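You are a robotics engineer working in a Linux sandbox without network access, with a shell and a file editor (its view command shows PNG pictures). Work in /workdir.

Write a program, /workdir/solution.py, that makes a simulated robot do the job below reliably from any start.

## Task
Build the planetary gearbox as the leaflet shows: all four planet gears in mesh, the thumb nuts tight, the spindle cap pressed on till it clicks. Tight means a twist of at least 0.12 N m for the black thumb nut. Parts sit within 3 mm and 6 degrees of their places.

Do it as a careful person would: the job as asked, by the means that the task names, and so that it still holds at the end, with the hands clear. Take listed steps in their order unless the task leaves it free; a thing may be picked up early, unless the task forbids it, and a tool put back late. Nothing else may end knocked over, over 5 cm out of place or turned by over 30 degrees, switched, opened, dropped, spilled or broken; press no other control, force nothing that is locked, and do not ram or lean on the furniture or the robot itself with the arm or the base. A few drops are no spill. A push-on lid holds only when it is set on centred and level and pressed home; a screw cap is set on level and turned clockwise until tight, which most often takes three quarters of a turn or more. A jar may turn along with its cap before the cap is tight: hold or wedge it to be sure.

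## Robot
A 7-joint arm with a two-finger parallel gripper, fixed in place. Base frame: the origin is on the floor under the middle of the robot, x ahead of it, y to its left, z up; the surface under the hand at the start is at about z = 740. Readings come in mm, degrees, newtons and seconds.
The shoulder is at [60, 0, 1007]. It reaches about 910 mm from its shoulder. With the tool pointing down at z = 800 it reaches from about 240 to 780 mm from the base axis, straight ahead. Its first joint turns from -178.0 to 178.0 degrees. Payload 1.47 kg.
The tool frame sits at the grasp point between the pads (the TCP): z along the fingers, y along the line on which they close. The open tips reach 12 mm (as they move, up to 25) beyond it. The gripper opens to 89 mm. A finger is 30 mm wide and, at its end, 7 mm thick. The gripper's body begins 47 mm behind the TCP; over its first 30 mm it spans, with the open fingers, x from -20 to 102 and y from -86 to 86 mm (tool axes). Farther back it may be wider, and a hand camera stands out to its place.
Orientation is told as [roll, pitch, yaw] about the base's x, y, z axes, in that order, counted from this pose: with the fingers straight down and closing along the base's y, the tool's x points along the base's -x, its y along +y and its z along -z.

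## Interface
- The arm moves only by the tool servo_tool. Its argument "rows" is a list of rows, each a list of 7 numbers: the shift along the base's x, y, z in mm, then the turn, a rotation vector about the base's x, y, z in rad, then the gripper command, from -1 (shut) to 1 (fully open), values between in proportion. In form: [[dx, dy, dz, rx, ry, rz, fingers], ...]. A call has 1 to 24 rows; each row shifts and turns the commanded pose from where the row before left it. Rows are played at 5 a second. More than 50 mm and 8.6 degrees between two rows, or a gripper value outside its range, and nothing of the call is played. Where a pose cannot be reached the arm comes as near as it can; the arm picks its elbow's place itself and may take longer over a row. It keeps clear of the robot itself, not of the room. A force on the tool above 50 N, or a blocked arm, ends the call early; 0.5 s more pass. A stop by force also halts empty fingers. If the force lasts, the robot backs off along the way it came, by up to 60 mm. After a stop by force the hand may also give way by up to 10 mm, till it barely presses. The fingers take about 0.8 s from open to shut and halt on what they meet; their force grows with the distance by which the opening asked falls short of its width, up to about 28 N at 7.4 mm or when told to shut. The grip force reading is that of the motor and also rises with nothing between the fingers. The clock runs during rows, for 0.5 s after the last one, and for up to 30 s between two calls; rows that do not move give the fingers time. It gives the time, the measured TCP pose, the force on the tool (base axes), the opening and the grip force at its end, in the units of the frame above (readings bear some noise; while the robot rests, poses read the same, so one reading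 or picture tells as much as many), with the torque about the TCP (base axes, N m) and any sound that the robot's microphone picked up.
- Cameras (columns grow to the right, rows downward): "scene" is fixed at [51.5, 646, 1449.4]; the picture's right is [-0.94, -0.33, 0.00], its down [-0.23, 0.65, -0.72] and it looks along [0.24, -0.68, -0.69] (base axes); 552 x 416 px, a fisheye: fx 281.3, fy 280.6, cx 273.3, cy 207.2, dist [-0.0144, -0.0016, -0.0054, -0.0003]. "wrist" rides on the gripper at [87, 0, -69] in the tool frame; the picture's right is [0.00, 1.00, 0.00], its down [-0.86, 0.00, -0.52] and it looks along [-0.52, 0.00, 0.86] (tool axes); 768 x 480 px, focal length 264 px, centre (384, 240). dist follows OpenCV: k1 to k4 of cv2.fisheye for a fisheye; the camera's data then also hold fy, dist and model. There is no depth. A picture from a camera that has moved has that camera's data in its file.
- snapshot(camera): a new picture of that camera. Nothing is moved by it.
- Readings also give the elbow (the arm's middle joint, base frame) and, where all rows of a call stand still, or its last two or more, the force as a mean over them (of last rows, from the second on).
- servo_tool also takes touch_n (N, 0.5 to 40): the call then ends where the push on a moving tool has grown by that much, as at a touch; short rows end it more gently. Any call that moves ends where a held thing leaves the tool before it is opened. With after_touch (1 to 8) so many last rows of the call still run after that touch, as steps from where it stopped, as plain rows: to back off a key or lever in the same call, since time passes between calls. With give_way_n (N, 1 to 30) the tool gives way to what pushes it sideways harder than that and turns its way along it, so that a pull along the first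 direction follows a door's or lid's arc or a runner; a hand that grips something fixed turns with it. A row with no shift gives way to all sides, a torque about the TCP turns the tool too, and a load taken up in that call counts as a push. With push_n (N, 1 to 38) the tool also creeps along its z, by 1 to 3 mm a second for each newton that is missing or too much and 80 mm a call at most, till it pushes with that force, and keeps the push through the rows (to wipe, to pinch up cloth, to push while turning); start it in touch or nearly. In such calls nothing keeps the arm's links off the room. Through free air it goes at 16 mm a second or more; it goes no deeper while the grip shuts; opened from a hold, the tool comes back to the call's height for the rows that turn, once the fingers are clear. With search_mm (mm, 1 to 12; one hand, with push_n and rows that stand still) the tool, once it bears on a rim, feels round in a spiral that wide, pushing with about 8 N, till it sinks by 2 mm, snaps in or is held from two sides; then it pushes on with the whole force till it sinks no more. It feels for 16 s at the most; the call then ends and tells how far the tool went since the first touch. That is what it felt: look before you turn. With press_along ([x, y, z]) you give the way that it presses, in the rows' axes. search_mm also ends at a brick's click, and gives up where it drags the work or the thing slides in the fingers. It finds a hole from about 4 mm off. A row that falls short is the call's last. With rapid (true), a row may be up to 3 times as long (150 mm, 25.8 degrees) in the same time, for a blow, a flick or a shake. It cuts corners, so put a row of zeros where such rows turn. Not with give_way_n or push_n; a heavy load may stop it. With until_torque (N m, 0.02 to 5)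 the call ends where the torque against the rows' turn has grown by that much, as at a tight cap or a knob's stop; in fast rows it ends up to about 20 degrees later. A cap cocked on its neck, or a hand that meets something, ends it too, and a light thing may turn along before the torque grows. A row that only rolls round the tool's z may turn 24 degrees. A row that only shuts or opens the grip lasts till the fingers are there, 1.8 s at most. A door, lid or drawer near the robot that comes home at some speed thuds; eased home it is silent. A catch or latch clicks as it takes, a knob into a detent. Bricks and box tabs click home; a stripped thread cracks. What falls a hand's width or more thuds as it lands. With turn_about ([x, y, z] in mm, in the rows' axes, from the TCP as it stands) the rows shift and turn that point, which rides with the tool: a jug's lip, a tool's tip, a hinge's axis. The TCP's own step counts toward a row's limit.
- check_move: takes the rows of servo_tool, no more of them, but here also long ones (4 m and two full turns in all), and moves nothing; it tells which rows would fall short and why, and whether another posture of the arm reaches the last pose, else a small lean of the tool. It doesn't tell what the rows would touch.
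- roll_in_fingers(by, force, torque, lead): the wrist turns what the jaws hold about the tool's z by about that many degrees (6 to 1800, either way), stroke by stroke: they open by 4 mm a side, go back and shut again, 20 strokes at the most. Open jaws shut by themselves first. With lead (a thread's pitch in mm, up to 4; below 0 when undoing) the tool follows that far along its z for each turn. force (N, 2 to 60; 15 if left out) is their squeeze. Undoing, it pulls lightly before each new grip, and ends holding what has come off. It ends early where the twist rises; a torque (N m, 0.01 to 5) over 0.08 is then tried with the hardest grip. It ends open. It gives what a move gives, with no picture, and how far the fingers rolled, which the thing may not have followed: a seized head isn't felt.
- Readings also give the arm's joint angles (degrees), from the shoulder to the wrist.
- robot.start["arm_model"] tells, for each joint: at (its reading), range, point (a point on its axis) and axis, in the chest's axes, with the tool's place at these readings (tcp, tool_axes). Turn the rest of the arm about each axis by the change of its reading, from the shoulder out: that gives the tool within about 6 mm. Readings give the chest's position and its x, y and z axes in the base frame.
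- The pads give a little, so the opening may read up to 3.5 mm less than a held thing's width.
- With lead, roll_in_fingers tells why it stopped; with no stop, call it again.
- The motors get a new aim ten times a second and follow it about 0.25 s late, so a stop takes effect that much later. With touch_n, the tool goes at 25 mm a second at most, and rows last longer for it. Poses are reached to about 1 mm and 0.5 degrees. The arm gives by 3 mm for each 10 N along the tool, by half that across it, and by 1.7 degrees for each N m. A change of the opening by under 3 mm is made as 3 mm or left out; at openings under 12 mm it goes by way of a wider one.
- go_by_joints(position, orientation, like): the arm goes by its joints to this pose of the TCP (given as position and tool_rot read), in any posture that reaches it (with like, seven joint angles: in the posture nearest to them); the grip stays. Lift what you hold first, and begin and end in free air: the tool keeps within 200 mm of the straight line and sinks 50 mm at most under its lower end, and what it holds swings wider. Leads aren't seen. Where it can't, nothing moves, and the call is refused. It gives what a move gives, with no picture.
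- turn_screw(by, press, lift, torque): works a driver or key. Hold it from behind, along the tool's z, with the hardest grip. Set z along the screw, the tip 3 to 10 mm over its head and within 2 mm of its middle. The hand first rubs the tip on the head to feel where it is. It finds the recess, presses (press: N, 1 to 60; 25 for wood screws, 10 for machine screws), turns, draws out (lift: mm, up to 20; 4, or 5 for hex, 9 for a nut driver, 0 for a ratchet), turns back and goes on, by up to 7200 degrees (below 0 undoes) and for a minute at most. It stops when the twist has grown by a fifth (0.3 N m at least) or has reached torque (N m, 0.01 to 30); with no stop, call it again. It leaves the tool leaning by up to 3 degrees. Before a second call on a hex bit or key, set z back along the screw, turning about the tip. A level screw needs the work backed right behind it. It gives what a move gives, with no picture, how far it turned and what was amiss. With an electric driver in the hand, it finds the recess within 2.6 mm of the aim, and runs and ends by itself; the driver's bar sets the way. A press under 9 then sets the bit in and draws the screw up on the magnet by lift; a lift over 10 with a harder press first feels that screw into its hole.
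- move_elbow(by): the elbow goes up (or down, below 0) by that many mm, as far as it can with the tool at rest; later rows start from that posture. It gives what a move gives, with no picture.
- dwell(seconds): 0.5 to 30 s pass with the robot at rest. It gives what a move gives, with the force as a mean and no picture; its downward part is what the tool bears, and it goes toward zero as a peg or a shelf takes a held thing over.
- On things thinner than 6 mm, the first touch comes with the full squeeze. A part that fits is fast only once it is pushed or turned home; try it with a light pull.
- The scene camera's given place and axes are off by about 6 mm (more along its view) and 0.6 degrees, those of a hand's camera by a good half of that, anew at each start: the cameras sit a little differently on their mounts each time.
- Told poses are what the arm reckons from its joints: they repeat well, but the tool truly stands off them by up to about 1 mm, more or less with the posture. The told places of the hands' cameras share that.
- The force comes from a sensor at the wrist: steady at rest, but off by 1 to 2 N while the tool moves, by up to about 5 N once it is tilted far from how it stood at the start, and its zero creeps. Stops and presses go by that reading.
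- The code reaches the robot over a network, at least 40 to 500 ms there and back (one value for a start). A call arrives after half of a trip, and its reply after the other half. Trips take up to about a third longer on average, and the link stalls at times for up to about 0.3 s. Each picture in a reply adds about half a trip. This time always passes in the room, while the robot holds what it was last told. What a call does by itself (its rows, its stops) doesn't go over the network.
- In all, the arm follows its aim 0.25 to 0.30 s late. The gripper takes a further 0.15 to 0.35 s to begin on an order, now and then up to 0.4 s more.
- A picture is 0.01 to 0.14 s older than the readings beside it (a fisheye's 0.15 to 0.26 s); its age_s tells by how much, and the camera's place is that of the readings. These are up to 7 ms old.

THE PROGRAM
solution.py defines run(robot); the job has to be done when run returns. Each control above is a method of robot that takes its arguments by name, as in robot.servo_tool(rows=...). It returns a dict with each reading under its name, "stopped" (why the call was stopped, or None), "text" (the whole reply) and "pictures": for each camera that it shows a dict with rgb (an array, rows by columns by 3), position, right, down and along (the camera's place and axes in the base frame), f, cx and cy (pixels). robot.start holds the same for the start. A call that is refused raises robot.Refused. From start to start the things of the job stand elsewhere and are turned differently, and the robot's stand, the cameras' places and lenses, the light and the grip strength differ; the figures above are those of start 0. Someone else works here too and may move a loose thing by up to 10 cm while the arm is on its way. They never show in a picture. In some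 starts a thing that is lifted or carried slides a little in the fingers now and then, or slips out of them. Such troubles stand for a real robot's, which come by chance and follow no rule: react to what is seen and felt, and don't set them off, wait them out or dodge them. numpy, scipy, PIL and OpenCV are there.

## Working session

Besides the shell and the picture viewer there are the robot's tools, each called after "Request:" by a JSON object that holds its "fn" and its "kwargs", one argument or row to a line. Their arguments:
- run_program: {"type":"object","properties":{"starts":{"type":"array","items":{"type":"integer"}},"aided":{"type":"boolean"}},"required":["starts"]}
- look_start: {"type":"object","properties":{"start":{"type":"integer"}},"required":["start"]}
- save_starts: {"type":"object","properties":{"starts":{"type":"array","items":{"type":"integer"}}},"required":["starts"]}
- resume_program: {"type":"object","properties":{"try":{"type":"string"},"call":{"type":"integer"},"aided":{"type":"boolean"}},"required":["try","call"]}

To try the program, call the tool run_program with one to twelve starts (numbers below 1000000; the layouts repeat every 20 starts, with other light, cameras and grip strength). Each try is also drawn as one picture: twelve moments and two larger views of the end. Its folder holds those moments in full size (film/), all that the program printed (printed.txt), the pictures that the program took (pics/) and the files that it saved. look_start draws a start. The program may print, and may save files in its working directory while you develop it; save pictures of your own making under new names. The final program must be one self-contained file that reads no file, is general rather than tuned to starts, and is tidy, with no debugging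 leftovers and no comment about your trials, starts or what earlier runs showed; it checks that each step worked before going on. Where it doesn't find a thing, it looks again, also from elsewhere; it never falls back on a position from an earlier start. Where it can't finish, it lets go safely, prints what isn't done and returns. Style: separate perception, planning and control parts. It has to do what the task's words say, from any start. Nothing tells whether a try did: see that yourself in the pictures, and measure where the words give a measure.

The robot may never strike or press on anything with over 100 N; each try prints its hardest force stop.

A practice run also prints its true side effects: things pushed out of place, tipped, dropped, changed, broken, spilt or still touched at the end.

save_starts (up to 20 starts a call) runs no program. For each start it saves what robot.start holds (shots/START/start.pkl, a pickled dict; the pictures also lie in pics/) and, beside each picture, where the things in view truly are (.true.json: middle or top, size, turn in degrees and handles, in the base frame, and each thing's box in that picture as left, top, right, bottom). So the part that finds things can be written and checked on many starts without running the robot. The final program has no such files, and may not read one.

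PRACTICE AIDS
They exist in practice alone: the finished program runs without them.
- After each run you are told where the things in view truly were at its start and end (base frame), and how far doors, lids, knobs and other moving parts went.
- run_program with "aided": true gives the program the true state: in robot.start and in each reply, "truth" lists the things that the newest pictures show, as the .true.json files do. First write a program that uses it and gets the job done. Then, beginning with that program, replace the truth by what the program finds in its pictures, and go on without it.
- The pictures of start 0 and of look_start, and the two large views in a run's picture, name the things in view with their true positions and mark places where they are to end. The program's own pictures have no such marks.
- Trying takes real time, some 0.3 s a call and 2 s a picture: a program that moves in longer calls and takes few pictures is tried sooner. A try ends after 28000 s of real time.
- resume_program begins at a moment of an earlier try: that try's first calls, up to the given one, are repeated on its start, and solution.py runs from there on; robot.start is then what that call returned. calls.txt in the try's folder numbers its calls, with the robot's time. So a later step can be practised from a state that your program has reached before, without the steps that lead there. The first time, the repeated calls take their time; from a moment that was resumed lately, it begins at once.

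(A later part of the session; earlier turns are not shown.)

View /workdir/tmp/four_planets2.png

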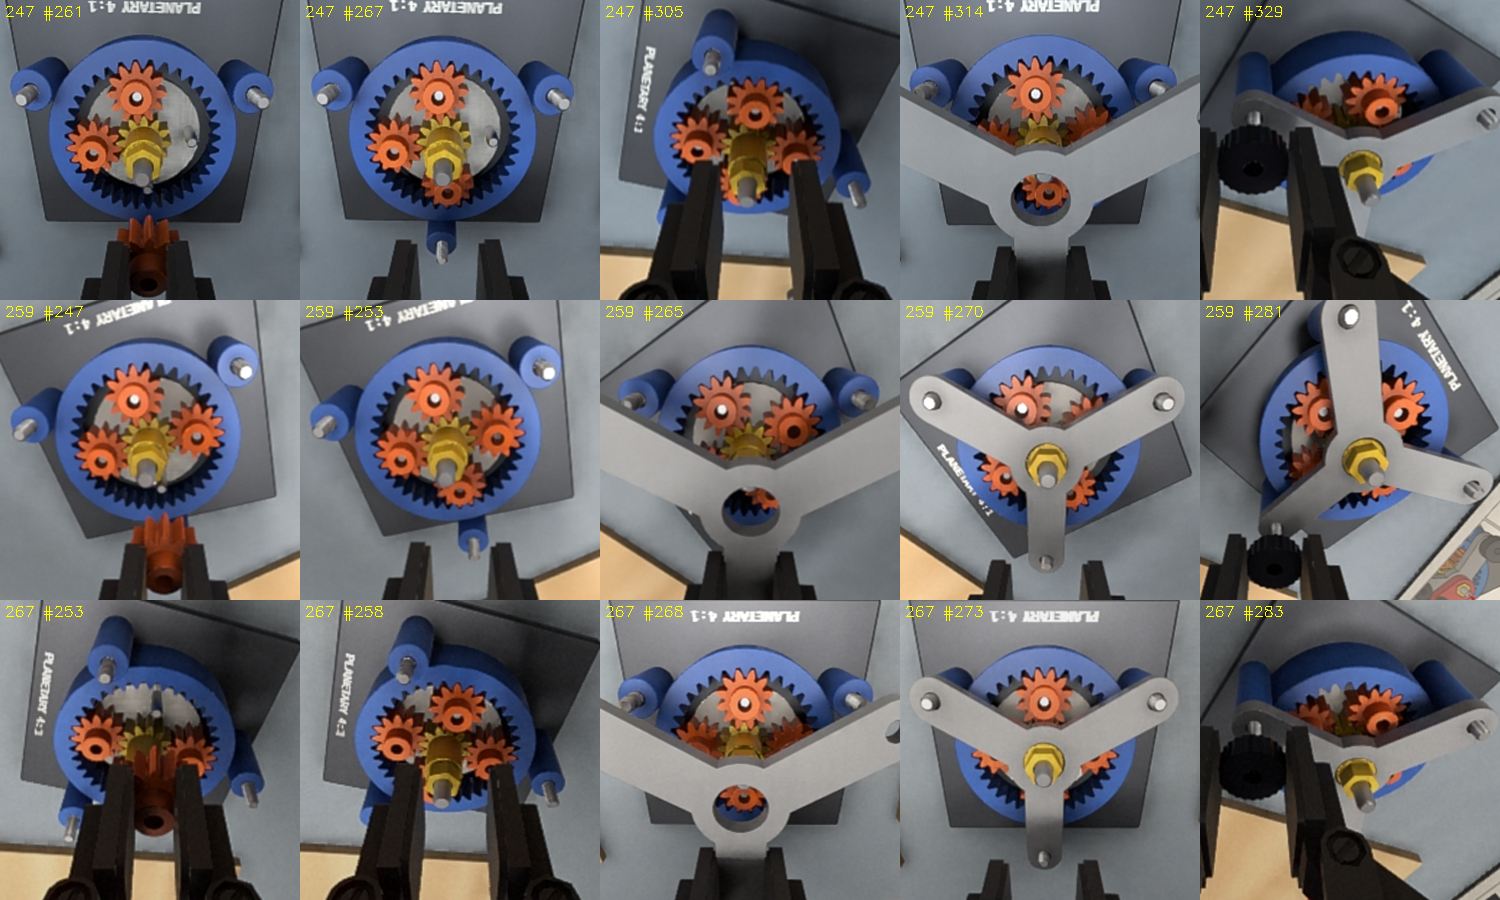

